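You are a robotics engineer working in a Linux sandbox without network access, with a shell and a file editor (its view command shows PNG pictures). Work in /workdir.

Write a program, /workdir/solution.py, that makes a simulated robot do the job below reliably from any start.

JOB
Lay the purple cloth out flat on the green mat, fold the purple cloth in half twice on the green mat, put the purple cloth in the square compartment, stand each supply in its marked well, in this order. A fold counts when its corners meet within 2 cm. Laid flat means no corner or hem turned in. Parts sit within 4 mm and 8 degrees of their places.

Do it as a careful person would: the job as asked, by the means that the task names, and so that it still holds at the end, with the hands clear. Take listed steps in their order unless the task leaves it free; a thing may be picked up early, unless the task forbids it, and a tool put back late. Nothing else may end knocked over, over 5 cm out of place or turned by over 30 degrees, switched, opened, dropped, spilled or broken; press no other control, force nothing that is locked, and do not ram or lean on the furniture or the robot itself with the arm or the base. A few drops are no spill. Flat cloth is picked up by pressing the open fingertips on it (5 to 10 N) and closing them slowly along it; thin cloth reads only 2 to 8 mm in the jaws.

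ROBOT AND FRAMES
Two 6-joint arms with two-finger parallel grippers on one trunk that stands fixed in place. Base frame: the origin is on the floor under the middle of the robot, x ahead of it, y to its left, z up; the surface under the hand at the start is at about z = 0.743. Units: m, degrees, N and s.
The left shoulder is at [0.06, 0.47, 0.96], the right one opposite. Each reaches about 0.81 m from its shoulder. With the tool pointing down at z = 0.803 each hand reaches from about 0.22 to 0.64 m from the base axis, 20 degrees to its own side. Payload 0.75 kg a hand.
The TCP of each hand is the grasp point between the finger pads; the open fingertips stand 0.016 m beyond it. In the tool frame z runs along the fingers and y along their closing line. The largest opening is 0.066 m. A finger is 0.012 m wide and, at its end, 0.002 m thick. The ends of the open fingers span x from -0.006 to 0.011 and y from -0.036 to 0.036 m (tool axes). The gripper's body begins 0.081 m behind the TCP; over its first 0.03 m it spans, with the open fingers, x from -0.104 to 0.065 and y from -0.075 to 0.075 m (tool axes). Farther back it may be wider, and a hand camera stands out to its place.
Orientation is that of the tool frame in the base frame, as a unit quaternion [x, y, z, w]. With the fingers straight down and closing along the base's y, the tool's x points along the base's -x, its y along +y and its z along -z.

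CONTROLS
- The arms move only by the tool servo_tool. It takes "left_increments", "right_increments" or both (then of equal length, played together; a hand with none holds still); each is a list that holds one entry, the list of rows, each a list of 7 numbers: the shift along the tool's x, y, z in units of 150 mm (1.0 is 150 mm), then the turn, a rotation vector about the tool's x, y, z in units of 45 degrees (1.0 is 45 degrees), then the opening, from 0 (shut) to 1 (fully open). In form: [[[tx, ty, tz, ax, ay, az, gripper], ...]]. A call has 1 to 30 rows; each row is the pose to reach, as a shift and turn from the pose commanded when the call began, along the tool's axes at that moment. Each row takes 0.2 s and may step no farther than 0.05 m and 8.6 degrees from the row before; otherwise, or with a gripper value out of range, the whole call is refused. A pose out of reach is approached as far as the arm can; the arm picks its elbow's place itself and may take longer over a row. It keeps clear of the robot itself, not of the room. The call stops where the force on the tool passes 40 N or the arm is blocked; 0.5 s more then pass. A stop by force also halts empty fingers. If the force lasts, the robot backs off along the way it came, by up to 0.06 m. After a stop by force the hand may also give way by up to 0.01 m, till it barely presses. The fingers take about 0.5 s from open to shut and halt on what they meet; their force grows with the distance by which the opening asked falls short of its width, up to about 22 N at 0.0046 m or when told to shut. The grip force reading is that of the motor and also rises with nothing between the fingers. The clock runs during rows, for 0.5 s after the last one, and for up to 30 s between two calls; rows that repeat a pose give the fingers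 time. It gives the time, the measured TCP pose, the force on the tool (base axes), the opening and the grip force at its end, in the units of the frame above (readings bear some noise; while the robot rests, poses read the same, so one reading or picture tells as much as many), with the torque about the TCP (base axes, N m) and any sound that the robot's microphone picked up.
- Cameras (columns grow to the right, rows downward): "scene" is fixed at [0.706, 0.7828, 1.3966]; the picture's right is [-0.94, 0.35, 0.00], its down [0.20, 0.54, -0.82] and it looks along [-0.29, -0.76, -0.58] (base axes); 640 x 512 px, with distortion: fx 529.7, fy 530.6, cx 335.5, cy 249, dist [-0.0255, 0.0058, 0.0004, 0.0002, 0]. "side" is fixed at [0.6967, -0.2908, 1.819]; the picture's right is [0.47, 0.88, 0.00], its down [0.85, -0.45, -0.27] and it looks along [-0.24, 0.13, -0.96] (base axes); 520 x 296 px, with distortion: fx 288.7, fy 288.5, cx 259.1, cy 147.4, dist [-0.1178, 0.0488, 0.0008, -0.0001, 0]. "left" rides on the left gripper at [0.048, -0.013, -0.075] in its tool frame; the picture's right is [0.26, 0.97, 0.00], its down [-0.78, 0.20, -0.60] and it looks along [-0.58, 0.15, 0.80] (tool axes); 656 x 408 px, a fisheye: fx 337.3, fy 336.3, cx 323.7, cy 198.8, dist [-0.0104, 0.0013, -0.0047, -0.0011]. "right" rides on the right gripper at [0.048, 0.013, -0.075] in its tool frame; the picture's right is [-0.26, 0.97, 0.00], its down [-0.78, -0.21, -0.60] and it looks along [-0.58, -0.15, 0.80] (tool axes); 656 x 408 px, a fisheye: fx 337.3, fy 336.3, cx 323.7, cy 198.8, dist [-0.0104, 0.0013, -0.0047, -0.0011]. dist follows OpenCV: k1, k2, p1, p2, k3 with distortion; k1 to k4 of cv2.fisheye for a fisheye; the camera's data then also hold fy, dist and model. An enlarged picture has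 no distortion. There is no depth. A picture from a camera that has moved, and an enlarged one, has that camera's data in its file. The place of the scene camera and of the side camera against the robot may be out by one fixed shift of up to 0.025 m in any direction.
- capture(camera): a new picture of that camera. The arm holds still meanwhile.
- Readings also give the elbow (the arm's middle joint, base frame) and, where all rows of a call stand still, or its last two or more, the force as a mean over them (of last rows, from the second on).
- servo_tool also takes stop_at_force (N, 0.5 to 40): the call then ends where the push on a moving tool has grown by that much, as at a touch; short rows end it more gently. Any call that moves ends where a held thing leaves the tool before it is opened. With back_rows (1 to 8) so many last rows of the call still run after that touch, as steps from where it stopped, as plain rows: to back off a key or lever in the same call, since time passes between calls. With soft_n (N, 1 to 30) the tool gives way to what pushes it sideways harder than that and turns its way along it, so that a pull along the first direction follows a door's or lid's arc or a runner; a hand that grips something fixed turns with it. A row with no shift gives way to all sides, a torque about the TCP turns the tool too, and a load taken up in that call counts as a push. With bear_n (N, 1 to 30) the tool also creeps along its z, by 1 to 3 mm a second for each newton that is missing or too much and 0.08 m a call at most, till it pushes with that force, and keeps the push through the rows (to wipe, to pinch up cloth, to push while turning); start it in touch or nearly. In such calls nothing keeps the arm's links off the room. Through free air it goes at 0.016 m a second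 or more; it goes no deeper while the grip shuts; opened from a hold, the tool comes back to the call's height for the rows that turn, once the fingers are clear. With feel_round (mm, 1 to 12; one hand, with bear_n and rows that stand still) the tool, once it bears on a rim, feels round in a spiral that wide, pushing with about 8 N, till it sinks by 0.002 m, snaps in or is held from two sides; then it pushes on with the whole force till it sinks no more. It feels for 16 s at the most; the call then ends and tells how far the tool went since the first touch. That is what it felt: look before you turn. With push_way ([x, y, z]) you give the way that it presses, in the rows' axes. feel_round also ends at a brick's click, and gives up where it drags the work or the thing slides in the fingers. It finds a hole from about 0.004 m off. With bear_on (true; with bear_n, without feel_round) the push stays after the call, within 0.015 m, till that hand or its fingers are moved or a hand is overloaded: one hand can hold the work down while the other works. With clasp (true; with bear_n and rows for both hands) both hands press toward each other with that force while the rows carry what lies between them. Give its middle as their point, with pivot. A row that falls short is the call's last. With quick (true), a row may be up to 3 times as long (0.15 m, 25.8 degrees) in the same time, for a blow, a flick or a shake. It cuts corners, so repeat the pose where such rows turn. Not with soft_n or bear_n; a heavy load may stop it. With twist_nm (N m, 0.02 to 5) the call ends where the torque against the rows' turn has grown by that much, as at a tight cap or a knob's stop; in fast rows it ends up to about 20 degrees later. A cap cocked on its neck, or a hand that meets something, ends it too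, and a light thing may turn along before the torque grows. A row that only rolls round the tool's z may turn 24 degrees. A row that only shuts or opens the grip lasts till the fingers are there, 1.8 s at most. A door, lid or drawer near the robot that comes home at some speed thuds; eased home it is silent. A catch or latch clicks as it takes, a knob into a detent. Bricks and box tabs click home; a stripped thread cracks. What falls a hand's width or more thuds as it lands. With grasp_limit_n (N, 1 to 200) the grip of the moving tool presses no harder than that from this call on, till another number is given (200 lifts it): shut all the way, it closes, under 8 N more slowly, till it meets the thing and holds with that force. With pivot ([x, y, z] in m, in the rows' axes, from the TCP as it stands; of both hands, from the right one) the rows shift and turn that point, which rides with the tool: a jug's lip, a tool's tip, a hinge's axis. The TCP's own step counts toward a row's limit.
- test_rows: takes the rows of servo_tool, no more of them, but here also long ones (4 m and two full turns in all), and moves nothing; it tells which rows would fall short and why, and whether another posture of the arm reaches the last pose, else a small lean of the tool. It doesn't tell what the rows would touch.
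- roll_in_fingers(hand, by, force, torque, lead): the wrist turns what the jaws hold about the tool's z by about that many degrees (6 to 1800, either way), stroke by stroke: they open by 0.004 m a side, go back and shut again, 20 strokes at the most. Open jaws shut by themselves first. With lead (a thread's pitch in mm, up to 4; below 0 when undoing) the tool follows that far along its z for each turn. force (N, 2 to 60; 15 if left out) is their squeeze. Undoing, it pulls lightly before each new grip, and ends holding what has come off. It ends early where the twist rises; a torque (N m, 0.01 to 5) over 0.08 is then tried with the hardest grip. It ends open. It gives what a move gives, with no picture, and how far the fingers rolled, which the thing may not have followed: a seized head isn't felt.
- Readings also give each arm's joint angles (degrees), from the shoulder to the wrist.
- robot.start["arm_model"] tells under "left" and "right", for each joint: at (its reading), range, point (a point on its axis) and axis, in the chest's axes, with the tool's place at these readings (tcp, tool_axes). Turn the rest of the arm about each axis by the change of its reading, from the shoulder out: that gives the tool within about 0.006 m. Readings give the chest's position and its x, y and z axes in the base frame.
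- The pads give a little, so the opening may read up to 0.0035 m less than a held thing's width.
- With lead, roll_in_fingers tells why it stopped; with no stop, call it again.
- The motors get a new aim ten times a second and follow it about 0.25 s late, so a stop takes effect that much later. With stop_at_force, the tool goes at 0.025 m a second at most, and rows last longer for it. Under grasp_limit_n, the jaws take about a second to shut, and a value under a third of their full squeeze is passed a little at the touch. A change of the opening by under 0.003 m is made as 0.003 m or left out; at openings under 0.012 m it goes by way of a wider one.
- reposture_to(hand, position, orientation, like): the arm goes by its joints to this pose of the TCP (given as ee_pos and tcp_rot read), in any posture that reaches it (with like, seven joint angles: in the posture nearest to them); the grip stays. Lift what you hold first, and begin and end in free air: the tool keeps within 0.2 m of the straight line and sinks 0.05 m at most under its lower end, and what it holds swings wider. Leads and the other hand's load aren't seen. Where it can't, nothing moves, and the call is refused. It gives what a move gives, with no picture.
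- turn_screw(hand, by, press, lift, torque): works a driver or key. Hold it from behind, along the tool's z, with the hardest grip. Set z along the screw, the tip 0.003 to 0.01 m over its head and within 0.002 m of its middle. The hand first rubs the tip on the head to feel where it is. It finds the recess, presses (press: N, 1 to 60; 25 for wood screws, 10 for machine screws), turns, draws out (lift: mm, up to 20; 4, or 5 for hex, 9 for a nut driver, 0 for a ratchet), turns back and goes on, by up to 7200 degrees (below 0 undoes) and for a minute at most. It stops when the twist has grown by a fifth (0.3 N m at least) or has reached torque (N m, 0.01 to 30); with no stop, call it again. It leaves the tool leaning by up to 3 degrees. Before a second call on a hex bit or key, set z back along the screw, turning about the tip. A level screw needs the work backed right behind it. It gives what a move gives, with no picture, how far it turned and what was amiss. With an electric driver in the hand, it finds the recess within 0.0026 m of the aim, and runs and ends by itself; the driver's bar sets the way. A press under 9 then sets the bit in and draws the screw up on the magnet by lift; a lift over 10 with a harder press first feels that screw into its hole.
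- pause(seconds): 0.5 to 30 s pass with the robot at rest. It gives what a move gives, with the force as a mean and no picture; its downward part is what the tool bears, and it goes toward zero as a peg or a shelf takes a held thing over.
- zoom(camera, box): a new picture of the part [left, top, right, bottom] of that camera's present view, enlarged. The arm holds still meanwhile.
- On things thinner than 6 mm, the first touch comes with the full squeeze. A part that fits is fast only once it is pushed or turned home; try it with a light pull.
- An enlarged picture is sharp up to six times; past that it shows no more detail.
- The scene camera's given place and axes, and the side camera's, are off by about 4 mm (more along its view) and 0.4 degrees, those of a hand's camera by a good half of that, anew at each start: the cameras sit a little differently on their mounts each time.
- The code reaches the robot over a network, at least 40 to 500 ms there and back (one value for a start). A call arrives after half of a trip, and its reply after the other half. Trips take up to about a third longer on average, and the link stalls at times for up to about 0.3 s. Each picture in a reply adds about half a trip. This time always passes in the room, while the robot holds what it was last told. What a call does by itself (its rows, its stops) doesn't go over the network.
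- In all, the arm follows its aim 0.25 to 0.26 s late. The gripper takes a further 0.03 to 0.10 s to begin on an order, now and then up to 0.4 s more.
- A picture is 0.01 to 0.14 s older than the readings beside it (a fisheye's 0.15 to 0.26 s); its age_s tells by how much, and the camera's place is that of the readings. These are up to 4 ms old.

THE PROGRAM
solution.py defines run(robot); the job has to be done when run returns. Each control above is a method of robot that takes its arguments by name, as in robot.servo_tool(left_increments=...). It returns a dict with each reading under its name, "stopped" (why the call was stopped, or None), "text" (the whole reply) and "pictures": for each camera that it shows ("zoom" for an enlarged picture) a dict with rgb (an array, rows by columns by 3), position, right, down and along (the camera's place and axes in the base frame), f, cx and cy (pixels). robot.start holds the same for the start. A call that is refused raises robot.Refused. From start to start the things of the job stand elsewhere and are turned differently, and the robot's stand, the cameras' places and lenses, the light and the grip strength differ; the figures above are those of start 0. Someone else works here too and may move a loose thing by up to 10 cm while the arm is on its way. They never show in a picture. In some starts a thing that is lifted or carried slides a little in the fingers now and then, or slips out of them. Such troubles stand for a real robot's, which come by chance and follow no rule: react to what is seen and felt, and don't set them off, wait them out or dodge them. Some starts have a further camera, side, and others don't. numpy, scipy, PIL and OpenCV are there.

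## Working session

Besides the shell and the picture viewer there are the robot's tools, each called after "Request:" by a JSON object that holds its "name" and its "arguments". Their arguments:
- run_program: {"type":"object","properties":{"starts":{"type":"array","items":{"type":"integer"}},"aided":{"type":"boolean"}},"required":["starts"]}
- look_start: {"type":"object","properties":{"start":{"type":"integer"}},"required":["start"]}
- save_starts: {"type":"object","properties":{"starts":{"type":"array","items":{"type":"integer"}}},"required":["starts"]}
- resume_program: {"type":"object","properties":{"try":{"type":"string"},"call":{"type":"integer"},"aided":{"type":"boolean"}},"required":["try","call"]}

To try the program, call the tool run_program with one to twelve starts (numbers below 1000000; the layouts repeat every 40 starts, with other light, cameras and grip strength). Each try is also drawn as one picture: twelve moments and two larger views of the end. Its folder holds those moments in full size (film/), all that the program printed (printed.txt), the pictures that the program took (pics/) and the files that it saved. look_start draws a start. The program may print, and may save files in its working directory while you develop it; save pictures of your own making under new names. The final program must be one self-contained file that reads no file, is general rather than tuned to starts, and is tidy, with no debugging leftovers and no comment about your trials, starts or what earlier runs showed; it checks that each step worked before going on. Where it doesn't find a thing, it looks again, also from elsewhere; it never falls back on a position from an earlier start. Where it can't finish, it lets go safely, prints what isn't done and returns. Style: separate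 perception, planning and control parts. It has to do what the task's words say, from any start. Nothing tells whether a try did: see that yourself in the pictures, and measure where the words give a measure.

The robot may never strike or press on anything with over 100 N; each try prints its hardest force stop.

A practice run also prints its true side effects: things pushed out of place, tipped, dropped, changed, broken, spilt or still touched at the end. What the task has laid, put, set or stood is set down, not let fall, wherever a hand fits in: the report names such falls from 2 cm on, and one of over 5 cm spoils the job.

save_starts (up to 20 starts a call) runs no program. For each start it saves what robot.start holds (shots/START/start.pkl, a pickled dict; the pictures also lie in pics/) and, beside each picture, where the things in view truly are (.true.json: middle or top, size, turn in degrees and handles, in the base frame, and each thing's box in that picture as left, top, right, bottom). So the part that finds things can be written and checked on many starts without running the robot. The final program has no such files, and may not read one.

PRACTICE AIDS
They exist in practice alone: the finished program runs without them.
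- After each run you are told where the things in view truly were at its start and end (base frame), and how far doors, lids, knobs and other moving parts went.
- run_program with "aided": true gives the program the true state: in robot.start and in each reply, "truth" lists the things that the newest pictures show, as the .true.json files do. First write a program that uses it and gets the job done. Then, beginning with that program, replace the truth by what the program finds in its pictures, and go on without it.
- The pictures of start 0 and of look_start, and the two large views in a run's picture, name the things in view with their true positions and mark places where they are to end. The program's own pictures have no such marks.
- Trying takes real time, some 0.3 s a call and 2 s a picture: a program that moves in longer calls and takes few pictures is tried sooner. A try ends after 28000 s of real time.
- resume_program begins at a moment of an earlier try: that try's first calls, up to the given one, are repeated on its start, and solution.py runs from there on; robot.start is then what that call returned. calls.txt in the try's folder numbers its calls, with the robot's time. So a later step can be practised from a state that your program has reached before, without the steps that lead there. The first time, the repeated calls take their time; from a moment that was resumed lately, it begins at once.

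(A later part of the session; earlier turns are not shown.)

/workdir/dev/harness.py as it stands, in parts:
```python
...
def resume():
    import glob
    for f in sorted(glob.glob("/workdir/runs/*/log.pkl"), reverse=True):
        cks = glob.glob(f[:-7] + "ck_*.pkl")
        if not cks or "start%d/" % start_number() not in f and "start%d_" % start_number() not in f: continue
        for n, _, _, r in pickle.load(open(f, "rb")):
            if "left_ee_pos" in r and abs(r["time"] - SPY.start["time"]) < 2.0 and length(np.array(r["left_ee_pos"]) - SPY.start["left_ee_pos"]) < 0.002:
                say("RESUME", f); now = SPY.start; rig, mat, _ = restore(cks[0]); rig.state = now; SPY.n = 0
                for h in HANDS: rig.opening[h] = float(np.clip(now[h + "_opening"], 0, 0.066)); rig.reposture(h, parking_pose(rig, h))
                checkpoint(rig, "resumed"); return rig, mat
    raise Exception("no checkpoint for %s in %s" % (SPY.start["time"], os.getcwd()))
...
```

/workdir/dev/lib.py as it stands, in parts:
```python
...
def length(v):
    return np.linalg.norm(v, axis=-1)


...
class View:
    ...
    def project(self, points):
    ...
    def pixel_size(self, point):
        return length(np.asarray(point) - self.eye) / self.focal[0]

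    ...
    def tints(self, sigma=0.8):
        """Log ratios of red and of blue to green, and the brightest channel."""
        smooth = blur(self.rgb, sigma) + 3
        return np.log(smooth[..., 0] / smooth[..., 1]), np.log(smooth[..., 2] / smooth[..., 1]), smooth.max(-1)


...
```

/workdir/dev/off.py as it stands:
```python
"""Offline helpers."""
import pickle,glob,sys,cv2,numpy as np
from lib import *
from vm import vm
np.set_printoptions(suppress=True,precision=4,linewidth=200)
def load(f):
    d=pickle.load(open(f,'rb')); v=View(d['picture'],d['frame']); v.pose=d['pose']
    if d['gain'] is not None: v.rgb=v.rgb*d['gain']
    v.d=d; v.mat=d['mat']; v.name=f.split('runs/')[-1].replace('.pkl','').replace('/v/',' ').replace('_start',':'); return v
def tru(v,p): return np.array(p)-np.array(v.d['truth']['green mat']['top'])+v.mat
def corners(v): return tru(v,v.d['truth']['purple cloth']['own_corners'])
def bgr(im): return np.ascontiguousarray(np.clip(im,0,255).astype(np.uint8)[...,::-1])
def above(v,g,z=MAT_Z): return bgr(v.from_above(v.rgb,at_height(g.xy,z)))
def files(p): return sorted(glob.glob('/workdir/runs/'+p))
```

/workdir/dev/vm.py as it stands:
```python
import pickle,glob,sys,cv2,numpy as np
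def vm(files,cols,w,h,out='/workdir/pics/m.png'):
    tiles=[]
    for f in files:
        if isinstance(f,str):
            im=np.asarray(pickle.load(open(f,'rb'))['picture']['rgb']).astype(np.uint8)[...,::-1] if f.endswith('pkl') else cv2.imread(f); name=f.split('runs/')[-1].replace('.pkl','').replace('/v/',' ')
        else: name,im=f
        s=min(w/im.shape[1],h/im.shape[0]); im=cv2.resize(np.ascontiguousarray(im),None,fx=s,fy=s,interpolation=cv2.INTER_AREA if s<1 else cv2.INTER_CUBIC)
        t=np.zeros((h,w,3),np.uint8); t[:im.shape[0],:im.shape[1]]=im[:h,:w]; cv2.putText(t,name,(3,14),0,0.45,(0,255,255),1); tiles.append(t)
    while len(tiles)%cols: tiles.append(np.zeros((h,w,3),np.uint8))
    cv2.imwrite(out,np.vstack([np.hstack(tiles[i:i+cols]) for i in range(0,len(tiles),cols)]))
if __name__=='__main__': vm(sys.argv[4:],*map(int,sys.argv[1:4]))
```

Request:
{"name": "run_program", "arguments": {"starts": [0,4,5,9], "aided": true}}

```text
start 0: the program ran to its end; ended at 127 s after 64 calls; force stops 0; side effects: none; picture: runs/028_start0/film.png
truly, at the start (base frame, m): purple cloth middle [0.605, 0.352, 0.762], its own corners [[0.504, 0.399, 0.741], [0.586, 0.323, 0.741], [0.605, 0.249, 0.741], [0.646, 0.43, 0.741]], 18% lying open; green mat top [0.525, -0.04, 0.743], turned -90.0 degrees; square compartment top [0.552, -0.395, 0.745], turned -90.0 degrees; small foam ball middle [0.478, 0.426, 0.762], turned 7.0 degrees; small glue pot middle [0.48, 0.291, 0.761], turned -96.0 degrees; blue pin tube middle [0.483, 0.227, 0.764], turned -100.0 degrees; red ribbon roll middle [0.353, 0.324, 0.755], turned 89.0 degrees; gold thread bobbin middle [0.35, 0.438, 0.76], turned -61.0 degrees; wooden kit case middle [0.51,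 -0.395, 0.752], turned -90.0 degrees
truly, at the end (base frame, m): purple cloth middle [0.605, 0.352, 0.762], its own corners [[0.504, 0.399, 0.741], [0.586, 0.323, 0.741], [0.605, 0.249, 0.741], [0.646, 0.43, 0.741]], 18% lying open; green mat top [0.525, -0.04, 0.743], turned -90.0 degrees; square compartment top [0.552, -0.395, 0.745], turned -90.0 degrees; small foam ball middle [0.478, 0.426, 0.762], turned 7.0 degrees; small glue pot middle [0.48, 0.291, 0.761], turned -96.0 degrees; blue pin tube middle [0.483, 0.227, 0.764], turned -100.0 degrees; red ribbon roll middle [0.353, 0.324, 0.755], turned 89.0 degrees; gold thread bobbin middle [0.35, 0.438, 0.76], turned -61.0 degrees; wooden kit case middle [0.51, -0.395, 0.752], turned -90.0 degrees

start 4: the program ran to its end; ended at 133 s after 64 calls; force stops 0; side effects: none; picture: runs/028_start4/film.png
truly, at the start (base frame, m): purple cloth middle [0.533, 0.323, 0.762], its own corners [[0.449, 0.377, 0.741], [0.502, 0.286, 0.741], [0.503, 0.214, 0.741], [0.653, 0.369, 0.743]], 21% lying open; green mat top [0.475, -0.04, 0.743], turned -90.0 degrees; square compartment top [0.502, -0.395, 0.745], turned -90.0 degrees; small foam ball middle [0.43, 0.313, 0.762], turned -84.0 degrees; small glue pot middle [0.328, 0.225, 0.761], turned -143.0 degrees; blue pin tube middle [0.412, 0.246, 0.764], turned 143.0 degrees; red ribbon roll middle [0.308, 0.42, 0.755], turned -12.0 degrees; gold thread bobbin middle [0.37, 0.315, 0.76], turned 8.0 degrees
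truly, at the end (base frame, m): purple cloth middle [0.533, 0.323, 0.762], its own corners [[0.449, 0.377, 0.741], [0.502, 0.286, 0.741], [0.503, 0.214, 0.741], [0.653, 0.369, 0.743]], 21% lying open; green mat top [0.475, -0.04, 0.743], turned -90.0 degrees; square compartment top [0.502, -0.395, 0.745], turned -90.0 degrees; small foam ball middle [0.43, 0.313, 0.762], turned -84.0 degrees; small glue pot middle [0.328, 0.225, 0.761], turned -143.0 degrees; blue pin tube middle [0.412, 0.246, 0.764], turned 143.0 degrees; red ribbon roll middle [0.308, 0.42, 0.755], turned -12.0 degrees; gold thread bobbin middle [0.37, 0.315, 0.76], turned 8.0 degrees; wooden kit case middle [0.46, -0.395, 0.752], turned -90.0 degrees

start 5: the program ran to its end; ended at 135 s after 64 calls; force stops 0; side effects: none; picture: runs/028_start5/film.png
truly, at the start (base frame, m): purple cloth middle [0.469, 0.286, 0.763], its own corners [[0.389, 0.356, 0.741], [0.44, 0.255, 0.741], [0.431, 0.181, 0.741], [0.537, 0.352, 0.741]], 20% lying open; green mat top [0.375, -0.04, 0.743], turned -90.0 degrees; square compartment top [0.402, -0.395, 0.745], turned -90.0 degrees; small foam ball middle [0.405, 0.425, 0.762], turned 96.0 degrees; small glue pot middle [0.32, 0.236, 0.761], turned -145.0 degrees; blue pin tube middle [0.337, 0.332, 0.764], turned 37.0 degrees; red ribbon roll middle [0.239, 0.245, 0.755], turned -146.0 degrees; gold thread bobbin middle [0.234, 0.366, 0.76], turned 34.0 degrees
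truly, at the end (base frame, m): purple cloth middle [0.469, 0.286, 0.763], its own corners [[0.389, 0.356, 0.741], [0.44, 0.255, 0.741], [0.431, 0.181, 0.741], [0.537, 0.352, 0.741]], 20% lying open; green mat top [0.375, -0.04, 0.743], turned -90.0 degrees; square compartment top [0.402, -0.395, 0.745], turned -90.0 degrees; small foam ball middle [0.405, 0.425, 0.762], turned 96.0 degrees; small glue pot middle [0.32, 0.236, 0.761], turned -145.0 degrees; blue pin tube middle [0.337, 0.332, 0.764], turned 37.0 degrees; red ribbon roll middle [0.239, 0.245, 0.755], turned -146.0 degrees; gold thread bobbin middle [0.234, 0.366, 0.76], turned 34.0 degrees; wooden kit case middle [0.36, -0.395, 0.752], turned -90.0 degrees

start 9: the program ran to its end; ended at 126 s after 64 calls; force stops 0; side effects: none; picture: runs/028_start9/film.png
truly, at the start (base frame, m): purple cloth middle [0.543, 0.315, 0.764], its own corners [[0.48, 0.409, 0.741], [0.48, 0.29, 0.741], [0.474, 0.235, 0.743], [0.617, 0.385, 0.747]], 20% lying open; green mat top [0.425, -0.04, 0.743], turned -90.0 degrees; square compartment top [0.452, -0.395, 0.745], turned -90.0 degrees; small foam ball middle [0.387, 0.381, 0.762], turned -85.0 degrees; small glue pot middle [0.262, 0.223, 0.761], turned 122.0 degrees; blue pin tube middle [0.279, 0.403, 0.764], turned -134.0 degrees; red ribbon roll middle [0.391, 0.236, 0.755], turned 4.0 degrees; gold thread bobbin middle [0.299, 0.287, 0.76], turned -27.0 degrees
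truly, at the end (base frame, m): purple cloth middle [0.543, 0.315, 0.764], its own corners [[0.48, 0.409, 0.741], [0.48, 0.29, 0.741], [0.474, 0.235, 0.743], [0.617, 0.385, 0.747]], 20% lying open; green mat top [0.425, -0.04, 0.743], turned -90.0 degrees; square compartment top [0.452, -0.395, 0.745], turned -90.0 degrees; small foam ball middle [0.387, 0.381, 0.762], turned -85.0 degrees; small glue pot middle [0.262, 0.223, 0.761], turned 122.0 degrees; blue pin tube middle [0.279, 0.403, 0.764], turned -134.0 degrees; red ribbon roll middle [0.391, 0.236, 0.755], turned 4.0 degrees; gold thread bobbin middle [0.299, 0.287, 0.76], turned -27.0 degrees; wooden kit case middle [0.41, -0.395, 0.752], turned -90.0 degrees
```

```bash
cd /workdir/dev; cat > /tmp/d.py <<'P'
import pickle,numpy as np,sys
np.set_printoptions(suppress=True,precision=2,linewidth=200)
for h in ('right','left'):
  for s in (0,4,9,5):
    o=pickle.load(open(f'/workdir/runs/{sys.argv[1]}_start{s}/out.pkl','rb'))
    if h=='left' and s>4: continue
    for amp in dict.fromkeys(x[0] for x in o):
        q=np.array([x[2][h][0] for x in o if x[0]==amp])[:,:5]; p=np.array([x[2][h][1] for x in o if x[0]==amp])
        sd=lambda a:np.sqrt((a[::2].var(0,ddof=1)+a[1::2].var(0,ddof=1))/2)
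        print(h[0],s,amp,'sd',sd(q),sd(p),'phase',(q[::2].mean(0)-q[1::2].mean(0))/2,(p[::2].mean(0)-p[1::2].mean(0))/2,'mean',p.mean(0))
P
python3 /tmp/d.py 028
```

```text
r 0 0 sd [0.09 0.26 0.12 0.12 0.2 ] [0.63 0.49 1.39] phase [ 0.04 -0.11 -0.   -0.07  0.  ] [-0.34 -0.14 -0.68] mean [0.25 0.53 0.29]
r 0 1.0 sd [0.1  0.23 0.13 0.23 0.11] [1.37 0.64 1.52] phase [ 0.02  0.08 -0.02  0.05 -0.  ] [ 0.09 -0.25  0.37] mean [0.26 0.67 0.1 ]
r 0 1.5 sd [0.06 0.22 0.07 0.19 0.09] [0.72 0.47 1.3 ] phase [ 0.03  0.05 -0.07  0.05  0.14] [ 0.18 -0.27  0.07] mean [ 0.09  0.66 -0.  ]
r 0 2.0 sd [0.05 0.09 0.11 0.17 0.11] [0.41 0.44 0.37] phase [ 0.02 -0.01 -0.11 -0.    0.1 ] [-0.42 -0.2  -0.43] mean [0.01 0.77 0.01]
r 0 2.7 sd [0.08 0.06 0.11 0.14 0.17] [0.42 0.77 0.47] phase [ 0.04  0.22 -0.24  0.05  0.12] [-0.67 -0.55  0.48] mean [-0.15  0.66 -0.1 ]
r 0 -1 sd [0.06 0.09 0.1  0.13 0.11] [0.4  0.31 0.45] phase [-0.03 -0.15  0.02 -0.01  0.12] [ 0.14  0.23 -0.84] mean [0.18 0.93 0.04]
r 4 0 sd [0.1  0.21 0.15 0.13 0.19] [0.78 0.53 0.89] phase [ 0.01 -0.03  0.    0.04  0.05] [ 0.16 -0.11 -0.13] mean [-0.69  0.26 -0.06]
r 4 1.0 sd [0.09 0.25 0.13 0.12 0.24] [0.88 0.46 1.19] phase [ 0.01  0.03 -0.03  0.04  0.03] [-0.02 -0.17  0.07] mean [-0.87  0.35 -0.46]
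r 4 1.5 sd [0.11 0.15 0.09 0.16 0.14] [0.68 0.48 0.8 ] phase [ 0.05 -0.01 -0.07  0.09  0.12] [ 0.04 -0.49 -0.27] mean [-0.75  0.47  0.07]
r 4 2.0 sd [0.12 0.13 0.16 0.19 0.17] [0.85 0.61 0.69] phase [ 0.02  0.04 -0.15  0.14  0.23] [-0.07 -0.5  -0.29] mean [-0.6   0.87 -0.33]
r 4 2.7 sd [0.08 0.15 0.15 0.17 0.14] [0.55 0.49 0.51] phase [ 0.01  0.25 -0.24  0.26  0.15] [-0.39 -0.79  0.54] mean [-0.56  0.46  0.02]
r 4 -1 sd [0.11 0.15 0.11 0.17 0.09] [0.78 0.41 0.62] phase [-0.01 -0.18  0.06  0.13  0.03] [ 0.14 -0.2  -0.75] mean [-0.63  0.66 -0.58]
r 9 0 sd [0.15 0.18 0.13 0.29 0.17] [0.56 0.52 0.65] phase [ 0.   -0.06  0.04 -0.   -0.01] [ 0.05  0.02 -0.17] mean [0.17 1.   0.13]
r 9 1.0 sd [0.1  0.26 0.1  0.15 0.12] [0.67 0.38 1.07] phase [ 0.01  0.01 -0.02  0.05 -0.02] [-0.13 -0.18 -0.01] mean [0.99 1.29 0.76]
r 9 1.5 sd [0.11 0.16 0.14 0.17 0.15] [0.96 0.52 0.91] phase [ 0.04 -0.06 -0.1   0.09  0.1 ] [-0.52 -0.51 -0.55] mean [0.72 1.09 0.28]
r 9 2.0 sd [0.12 0.09 0.09 0.2  0.17] [0.55 0.43 0.42] phase [ 0.05  0.12 -0.22  0.12  0.17] [-0.65 -0.71 -0.12] mean [0.82 1.12 0.43]
r 9 2.7 sd [0.14 0.12 0.12 0.16 0.09] [0.58 0.6  0.39] phase [ 0.14  0.17 -0.32  0.11  0.16] [-1.19 -1.23 -0.22] mean [0.75 1.34 0.3 ]
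r 9 -1 sd [0.09 0.13 0.1  0.13 0.16] [0.53 0.58 0.61] phase [-0.02 -0.13 -0.    0.04  0.09] [-0.06 -0.03 -0.57] mean [0.98 1.52 0.71]
r 5 0 sd [0.13 0.2  0.1  0.18 0.1 ] [0.9  0.58 0.75] phase [-0.01 -0.07  0.09  0.07 -0.02] [0.49 0.09 0.01] mean [-0.13  0.06  0.22]
r 5 1.0 sd [0.09 0.3  0.1  0.19 0.09] [0.68 0.32 0.96] phase [ 0.01 -0.07 -0.03  0.01  0.09] [-0.08 -0.09 -0.34] mean [0.38 0.27 0.67]
r 5 1.5 sd [0.07 0.15 0.07 0.18 0.12] [0.61 0.51 0.57] phase [ 0.03 -0.1  -0.14  0.11  0.05] [-1.03 -0.73 -0.73] mean [0.41 0.19 0.46]
r 5 2.0 sd [0.11 0.14 0.08 0.22 0.11] [0.45 0.43 0.48] phase [ 0.02 -0.01 -0.17  0.01  0.12] [-0.91 -0.44 -0.51] mean [0.65 0.23 0.61]
r 5 2.7 sd [0.12 0.12 0.09 0.18 0.15] [0.63 0.45 0.33] phase [ 0.04  0.05 -0.3   0.12  0.23] [-1.24 -0.88 -0.63] mean [0.05 0.27 0.21]
r 5 -1 sd [0.15 0.23 0.08 0.16 0.1 ] [0.59 0.35 0.67] phase [-0.01 -0.13 -0.02  0.12  0.02] [-0.4  -0.36 -0.53] mean [-0.12  0.19  0.24]
l 0 0 sd [0.04 0.23 0.17 0.07 0.14] [0.56 0.47 1.97] phase [-0.04 -0.08  0.   -0.01 -0.01] [ 0.08  0.4  -0.68] mean [-0.57  0.07  0.1 ]
l 0 1.0 sd [0.04 0.27 0.18 0.1  0.09] [0.53 0.57 1.76] phase [-0.   -0.15 -0.07  0.05  0.09] [-0.33 -0.02 -1.67] mean [-0.42 -0.34  2.13]
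l 0 1.5 sd [0.04 0.2  0.12 0.08 0.08] [0.56 0.4  2.07] phase [ 0.    0.04 -0.04  0.09  0.04] [-0.18 -0.27  0.12] mean [-0.24 -0.27  3.05]
l 0 2.0 sd [0.08 0.11 0.16 0.12 0.1 ] [0.57 0.52 0.35] phase [ 0.04  0.12 -0.11  0.05  0.08] [-0.42 -0.41  0.52] mean [-0.54 -0.4   3.12]
l 0 2.7 sd [0.07 0.17 0.29 0.09 0.19] [0.56 0.69 0.34] phase [ 0.08  0.5  -0.2   0.13  0.14] [-0.45 -1.13  3.32] mean [-0.08 -0.65  3.25]
l 0 -1 sd [0.04 0.13 0.13 0.06 0.1 ] [0.36 0.47 1.12] phase [-0.01 -0.23  0.02  0.06  0.06] [-0.11 -0.14 -1.88] mean [-0.29 -0.57  3.  ]
l 4 0 sd [0.08 0.28 0.2  0.11 0.18] [0.52 0.6  2.4 ] phase [ 0.03 -0.02  0.08 -0.06  0.  ] [ 0.32 -0.29  0.22] mean [-0.01 -0.38 -1.22]
l 4 1.0 sd [0.12 0.26 0.13 0.06 0.13] [0.73 0.76 1.81] phase [ 0.01 -0.03  0.03  0.06  0.03] [ 0.01 -0.44 -0.13] mean [ 0.08 -0.72 -0.27]
l 4 1.5 sd [0.04 0.13 0.2  0.1  0.28] [0.45 0.58 1.42] phase [ 0.01  0.07 -0.21  0.08  0.19] [-0.46 -0.2  -0.45] mean [-0.36 -0.3  -1.19]
l 4 2.0 sd [0.08 0.22 0.36 0.12 0.29] [0.88 0.42 0.72] phase [ 0.03  0.11 -0.02  0.12  0.05] [-0.18 -0.68  0.84] mean [ 0.21 -0.01 -0.47]
l 4 2.7 sd [0.12 0.25 0.3  0.15 0.14] [1.24 1.1  1.21] phase [ 0.07  0.76 -0.49  0.06  0.3 ] [-0.69 -0.57  4.17] mean [ 0.38  0.41 -0.69]
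l 4 -1 sd [0.08 0.17 0.2  0.09 0.21] [0.59 0.57 0.79] phase [ 0.01 -0.18 -0.03  0.04  0.13] [-0.04 -0.2  -1.69] mean [ 0.19  0.14 -1.26]
```

```bash
cd /workdir/dev; mv e20.py old/; cat > /tmp/t.py <<'P'
import sys; sys.path.insert(0,'/workdir/dev')
from off import *
N=["small glue pot","blue pin tube","red ribbon roll","gold thread bobbin","small foam ball"]
tiles=[]
for s in (0,1,4,5,6,7,9,12):
    fs=files(f'027_start{s}/v/*.pkl'); fs=[f for f in fs if int(f.split('/')[-1][:3])>20]
    for f in (fs[0],fs[2],fs[4]):
        v=load(f); red,blue,br=v.tints(); c=tru(v,v.d['truth'][N[3]]['centre']); p=v.project(c); r=int(0.05/v.pixel_size(c))
        crop=lambda im:cv2.resize(cv2.getRectSubPix(im,(2*r,2*r),tuple(p)),(150,150),interpolation=cv2.INTER_CUBIC)
        g=np.clip(-blue*255,0,255).astype(np.uint8); tiles.append((v.name,np.hstack([crop(bgr(v.rgb)),crop(cv2.applyColorMap(g,cv2.COLORMAP_JET))])))
v=load(files('027_start0/v/021*')[0])
for n in N:
    c=tru(v,v.d['truth'][n]['centre']); p=v.project(c); r=int(0.035/v.pixel_size(c)); tiles.append(('',cv2.getRectSubPix(bgr(v.rgb),(2*r,2*r),tuple(p))))
vm(tiles,6,300,150)
P
python3 /tmp/t.py
```

```text
(no output)
```

View /workdir/pics/m.png

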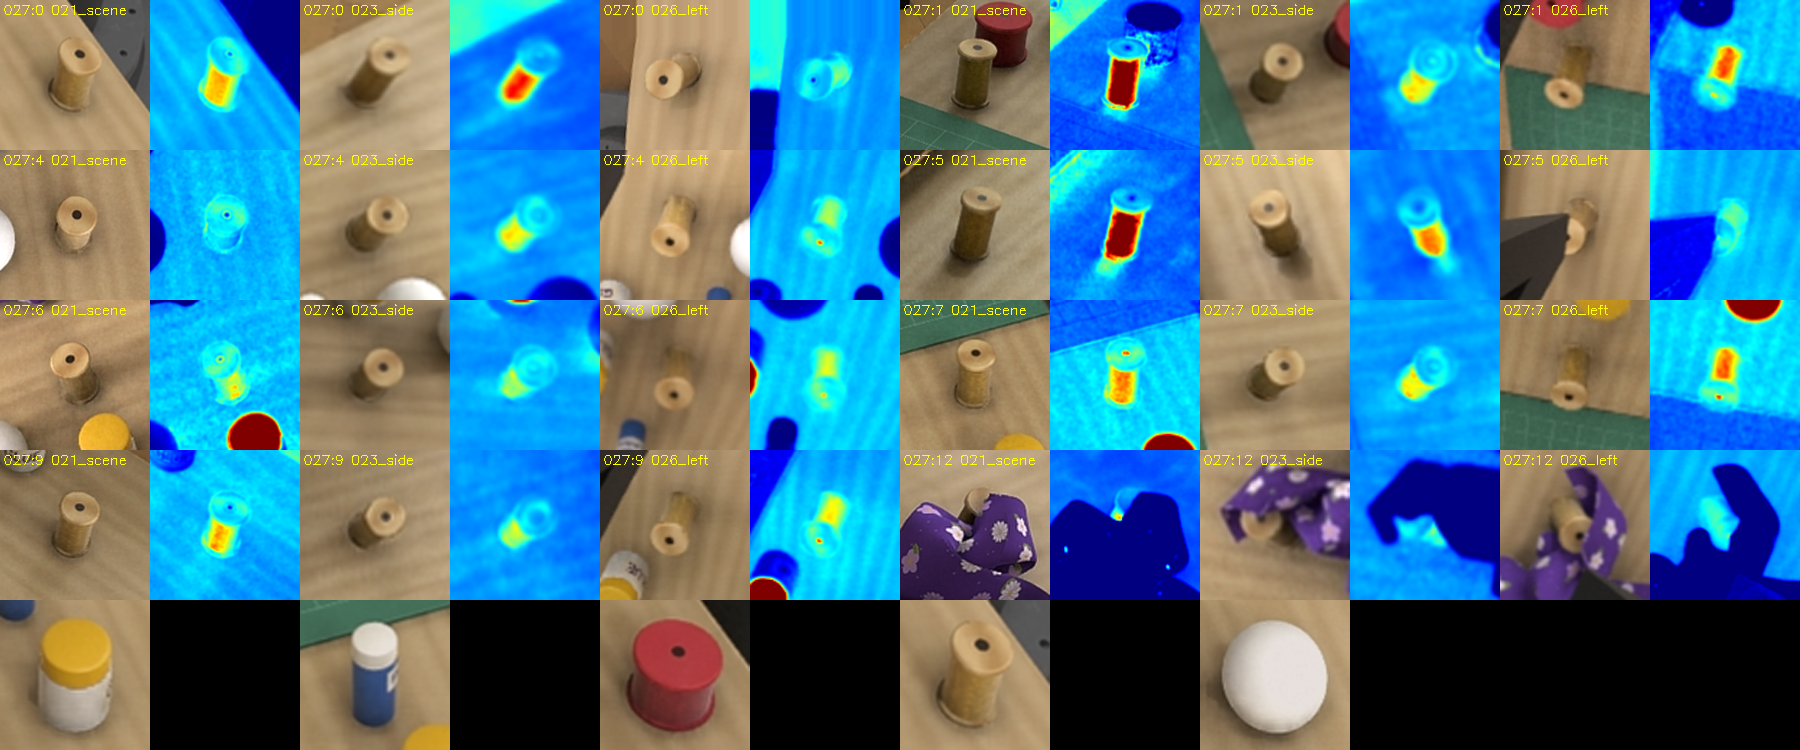

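```bash
cd /workdir/dev; cat > /tmp/t.py <<'P'
import sys; sys.path.insert(0,'/workdir/dev')
from off import *
cnt=0
for f in files('*/log.pkl'):
    if int(f.split('runs/')[1][:3])>=27: continue
    E=pickle.load(open(f,'rb')); last={}; cnt+=1
    for n,name,kw,r in E:
        for t in r.get('truth',[]):
            if 'tilt' in t or (t['name']=='purple cloth' and n<26 and t['centre'][1]>0.2):
                o=last.get(t['name'])
                if o and length(np.subtract(o[1]['centre'],t['centre']))>0.006: print(f.split('/')[3],o[0],n,t['name'],o[1]['centre'],t['centre'],t.get('tilt'))
                last[t['name']]=(n,t)
print(cnt)
P
python3 /tmp/t.py | head -40; grep -h "REPLY" ../runs/*/log.txt | sed -E 's/^\[[^]]*\] //; s/[0-9.]+/N/g' | cut -c1-140 | sort | uniq -c | sort -rn | grep -v "out of reach" | head -20
```

```text
    108 REPLY servo_tool ['stopped in row N (right hand): the held thing left the tool; the commanded pose is now the measured one']
     98 REPLY servo_tool ['stopped in row N (right hand): the force on the tool passed its limit at N N (the readings are from after the stop); the 
     93 REPLY servo_tool ['stopped in row N (left hand): the held thing left the tool; the commanded pose is now the measured one']
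     31 REPLY servo_tool ['stopped in row N (left hand): the arm was blocked; the commanded pose is now the measured one']
     24 REPLY servo_tool ["stopped in row N (right hand): the force on the tool changed by as much as was asked; the commanded pose now lies on the 
     19 REPLY servo_tool ['stopped in row N (left hand): the force on the tool passed its limit at N N (the readings are from after the stop); the c
     16 REPLY servo_tool ['stopped in row N (right hand): the arm was blocked; the commanded pose is now the measured one']
      7 REPLY servo_tool ['stopped in row N (left hand): the force on the tool passed its limit at N N (the readings are from after the stop) (hand 
      6 REPLY servo_tool ['stopped in row N (right hand): the force on the tool passed its limit at N N (the readings are from after the stop) (hand
      5 REPLY servo_tool ['the right tool went since the first touch: [-N, -N, -N]', 'stopped in row N (right hand): it sank and bears again, or is 
      3 REPLY servo_tool ['the right tool went since the first touch: [N, -N, -N]']
      2 REPLY servo_tool ['the right tool went since the first touch: [N, N, -N]', 'stopped in row N (right hand): it sank and bears again, or is he
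      2 REPLY servo_tool ['the right tool went since the first touch: [N, -N, -N]', 'stopped in row N (right hand): it sank and bears again, or is h
      2 REPLY servo_tool ['the right tool went since the first touch: [-N, N, -N]', 'stopped in row N (right hand): it sank and bears again, or is h
      1 REPLY servo_tool ['the right tool went since the first touch: [-N, N, -N]']
      1 REPLY servo_tool ['stopped in row N (left hand): the arm was blocked (hand on the other arm); the commanded pose is now the measured one']
      1 REPLY servo_tool ["stopped in row N (left hand): the arm was blocked (arm near the robot's body); the commanded pose is now the measured oneTraceback (most recent call last):
  File "/tmp/t.py", line 8, in <module>
    for t in r.get('truth',[]):
             ^^^^^
AttributeError: 'str' object has no attribute 'get'
```

```bash
cd /workdir/dev; sed -i "s/    for n,name,kw,r in E:/    for n,name,kw,r in (E if isinstance(E[0],tuple) and isinstance(E[0][-1],dict) else []):/" /tmp/t.py; python3 /tmp/t.py | head -40; grep -l "limit at 40" ../runs/*/log.txt | cut -d/ -f3 | tr '\n' ' '
```

```text
005_start0 58 59 wooden kit case [0.51, -0.395, 0.752] [0.338, -0.483, 0.752] 0
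005_start3 22 23 purple cloth [0.52, 0.305, 0.756] [0.521, 0.311, 0.755] None
005_start4 23 24 small foam ball [0.43, 0.313, 0.762] [0.424, 0.313, 0.762] 0
005_start7 54 55 wooden kit case [0.41, -0.396, 0.752] [0.405, -0.429, 0.752] 0
005_start7 55 56 wooden kit case [0.405, -0.429, 0.752] [0.401, -0.435, 0.752] 0
005_start7 56 57 wooden kit case [0.401, -0.435, 0.752] [0.405, -0.441, 0.752] 0
006_start4 25 26 small foam ball [0.43, 0.313, 0.762] [0.423, 0.315, 0.762] 0
006_start4 26 27 small foam ball [0.423, 0.315, 0.762] [0.408, 0.295, 0.76] 62
008_start18 24 25 purple cloth [0.523, 0.316, 0.764] [0.527, 0.267, 0.967] None
008_start8 24 25 purple cloth [0.661, 0.312, 0.761] [0.655, 0.313, 0.761] None
013_start4 28 29 small foam ball [0.43, 0.313, 0.762] [0.424, 0.305, 0.762] 26
014_start0 201 202 blue pin tube [0.483, 0.227, 0.764] [0.485, 0.236, 0.765] 5
014_start4 30 31 small foam ball [0.43, 0.313, 0.762] [0.423, 0.305, 0.762] 26
022_start1 53 54 gold thread bobbin [0.28, 0.205, 0.76] [0.27, 0.204, 0.762] 13
022_start1 54 55 gold thread bobbin [0.27, 0.204, 0.762] [0.219, 0.204, 0.752] 90
105
005_start7 008_start11 008_start9 010_start5 010_start8 013_start1 013_start2 013_start5 014_start11 027_start7 
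```

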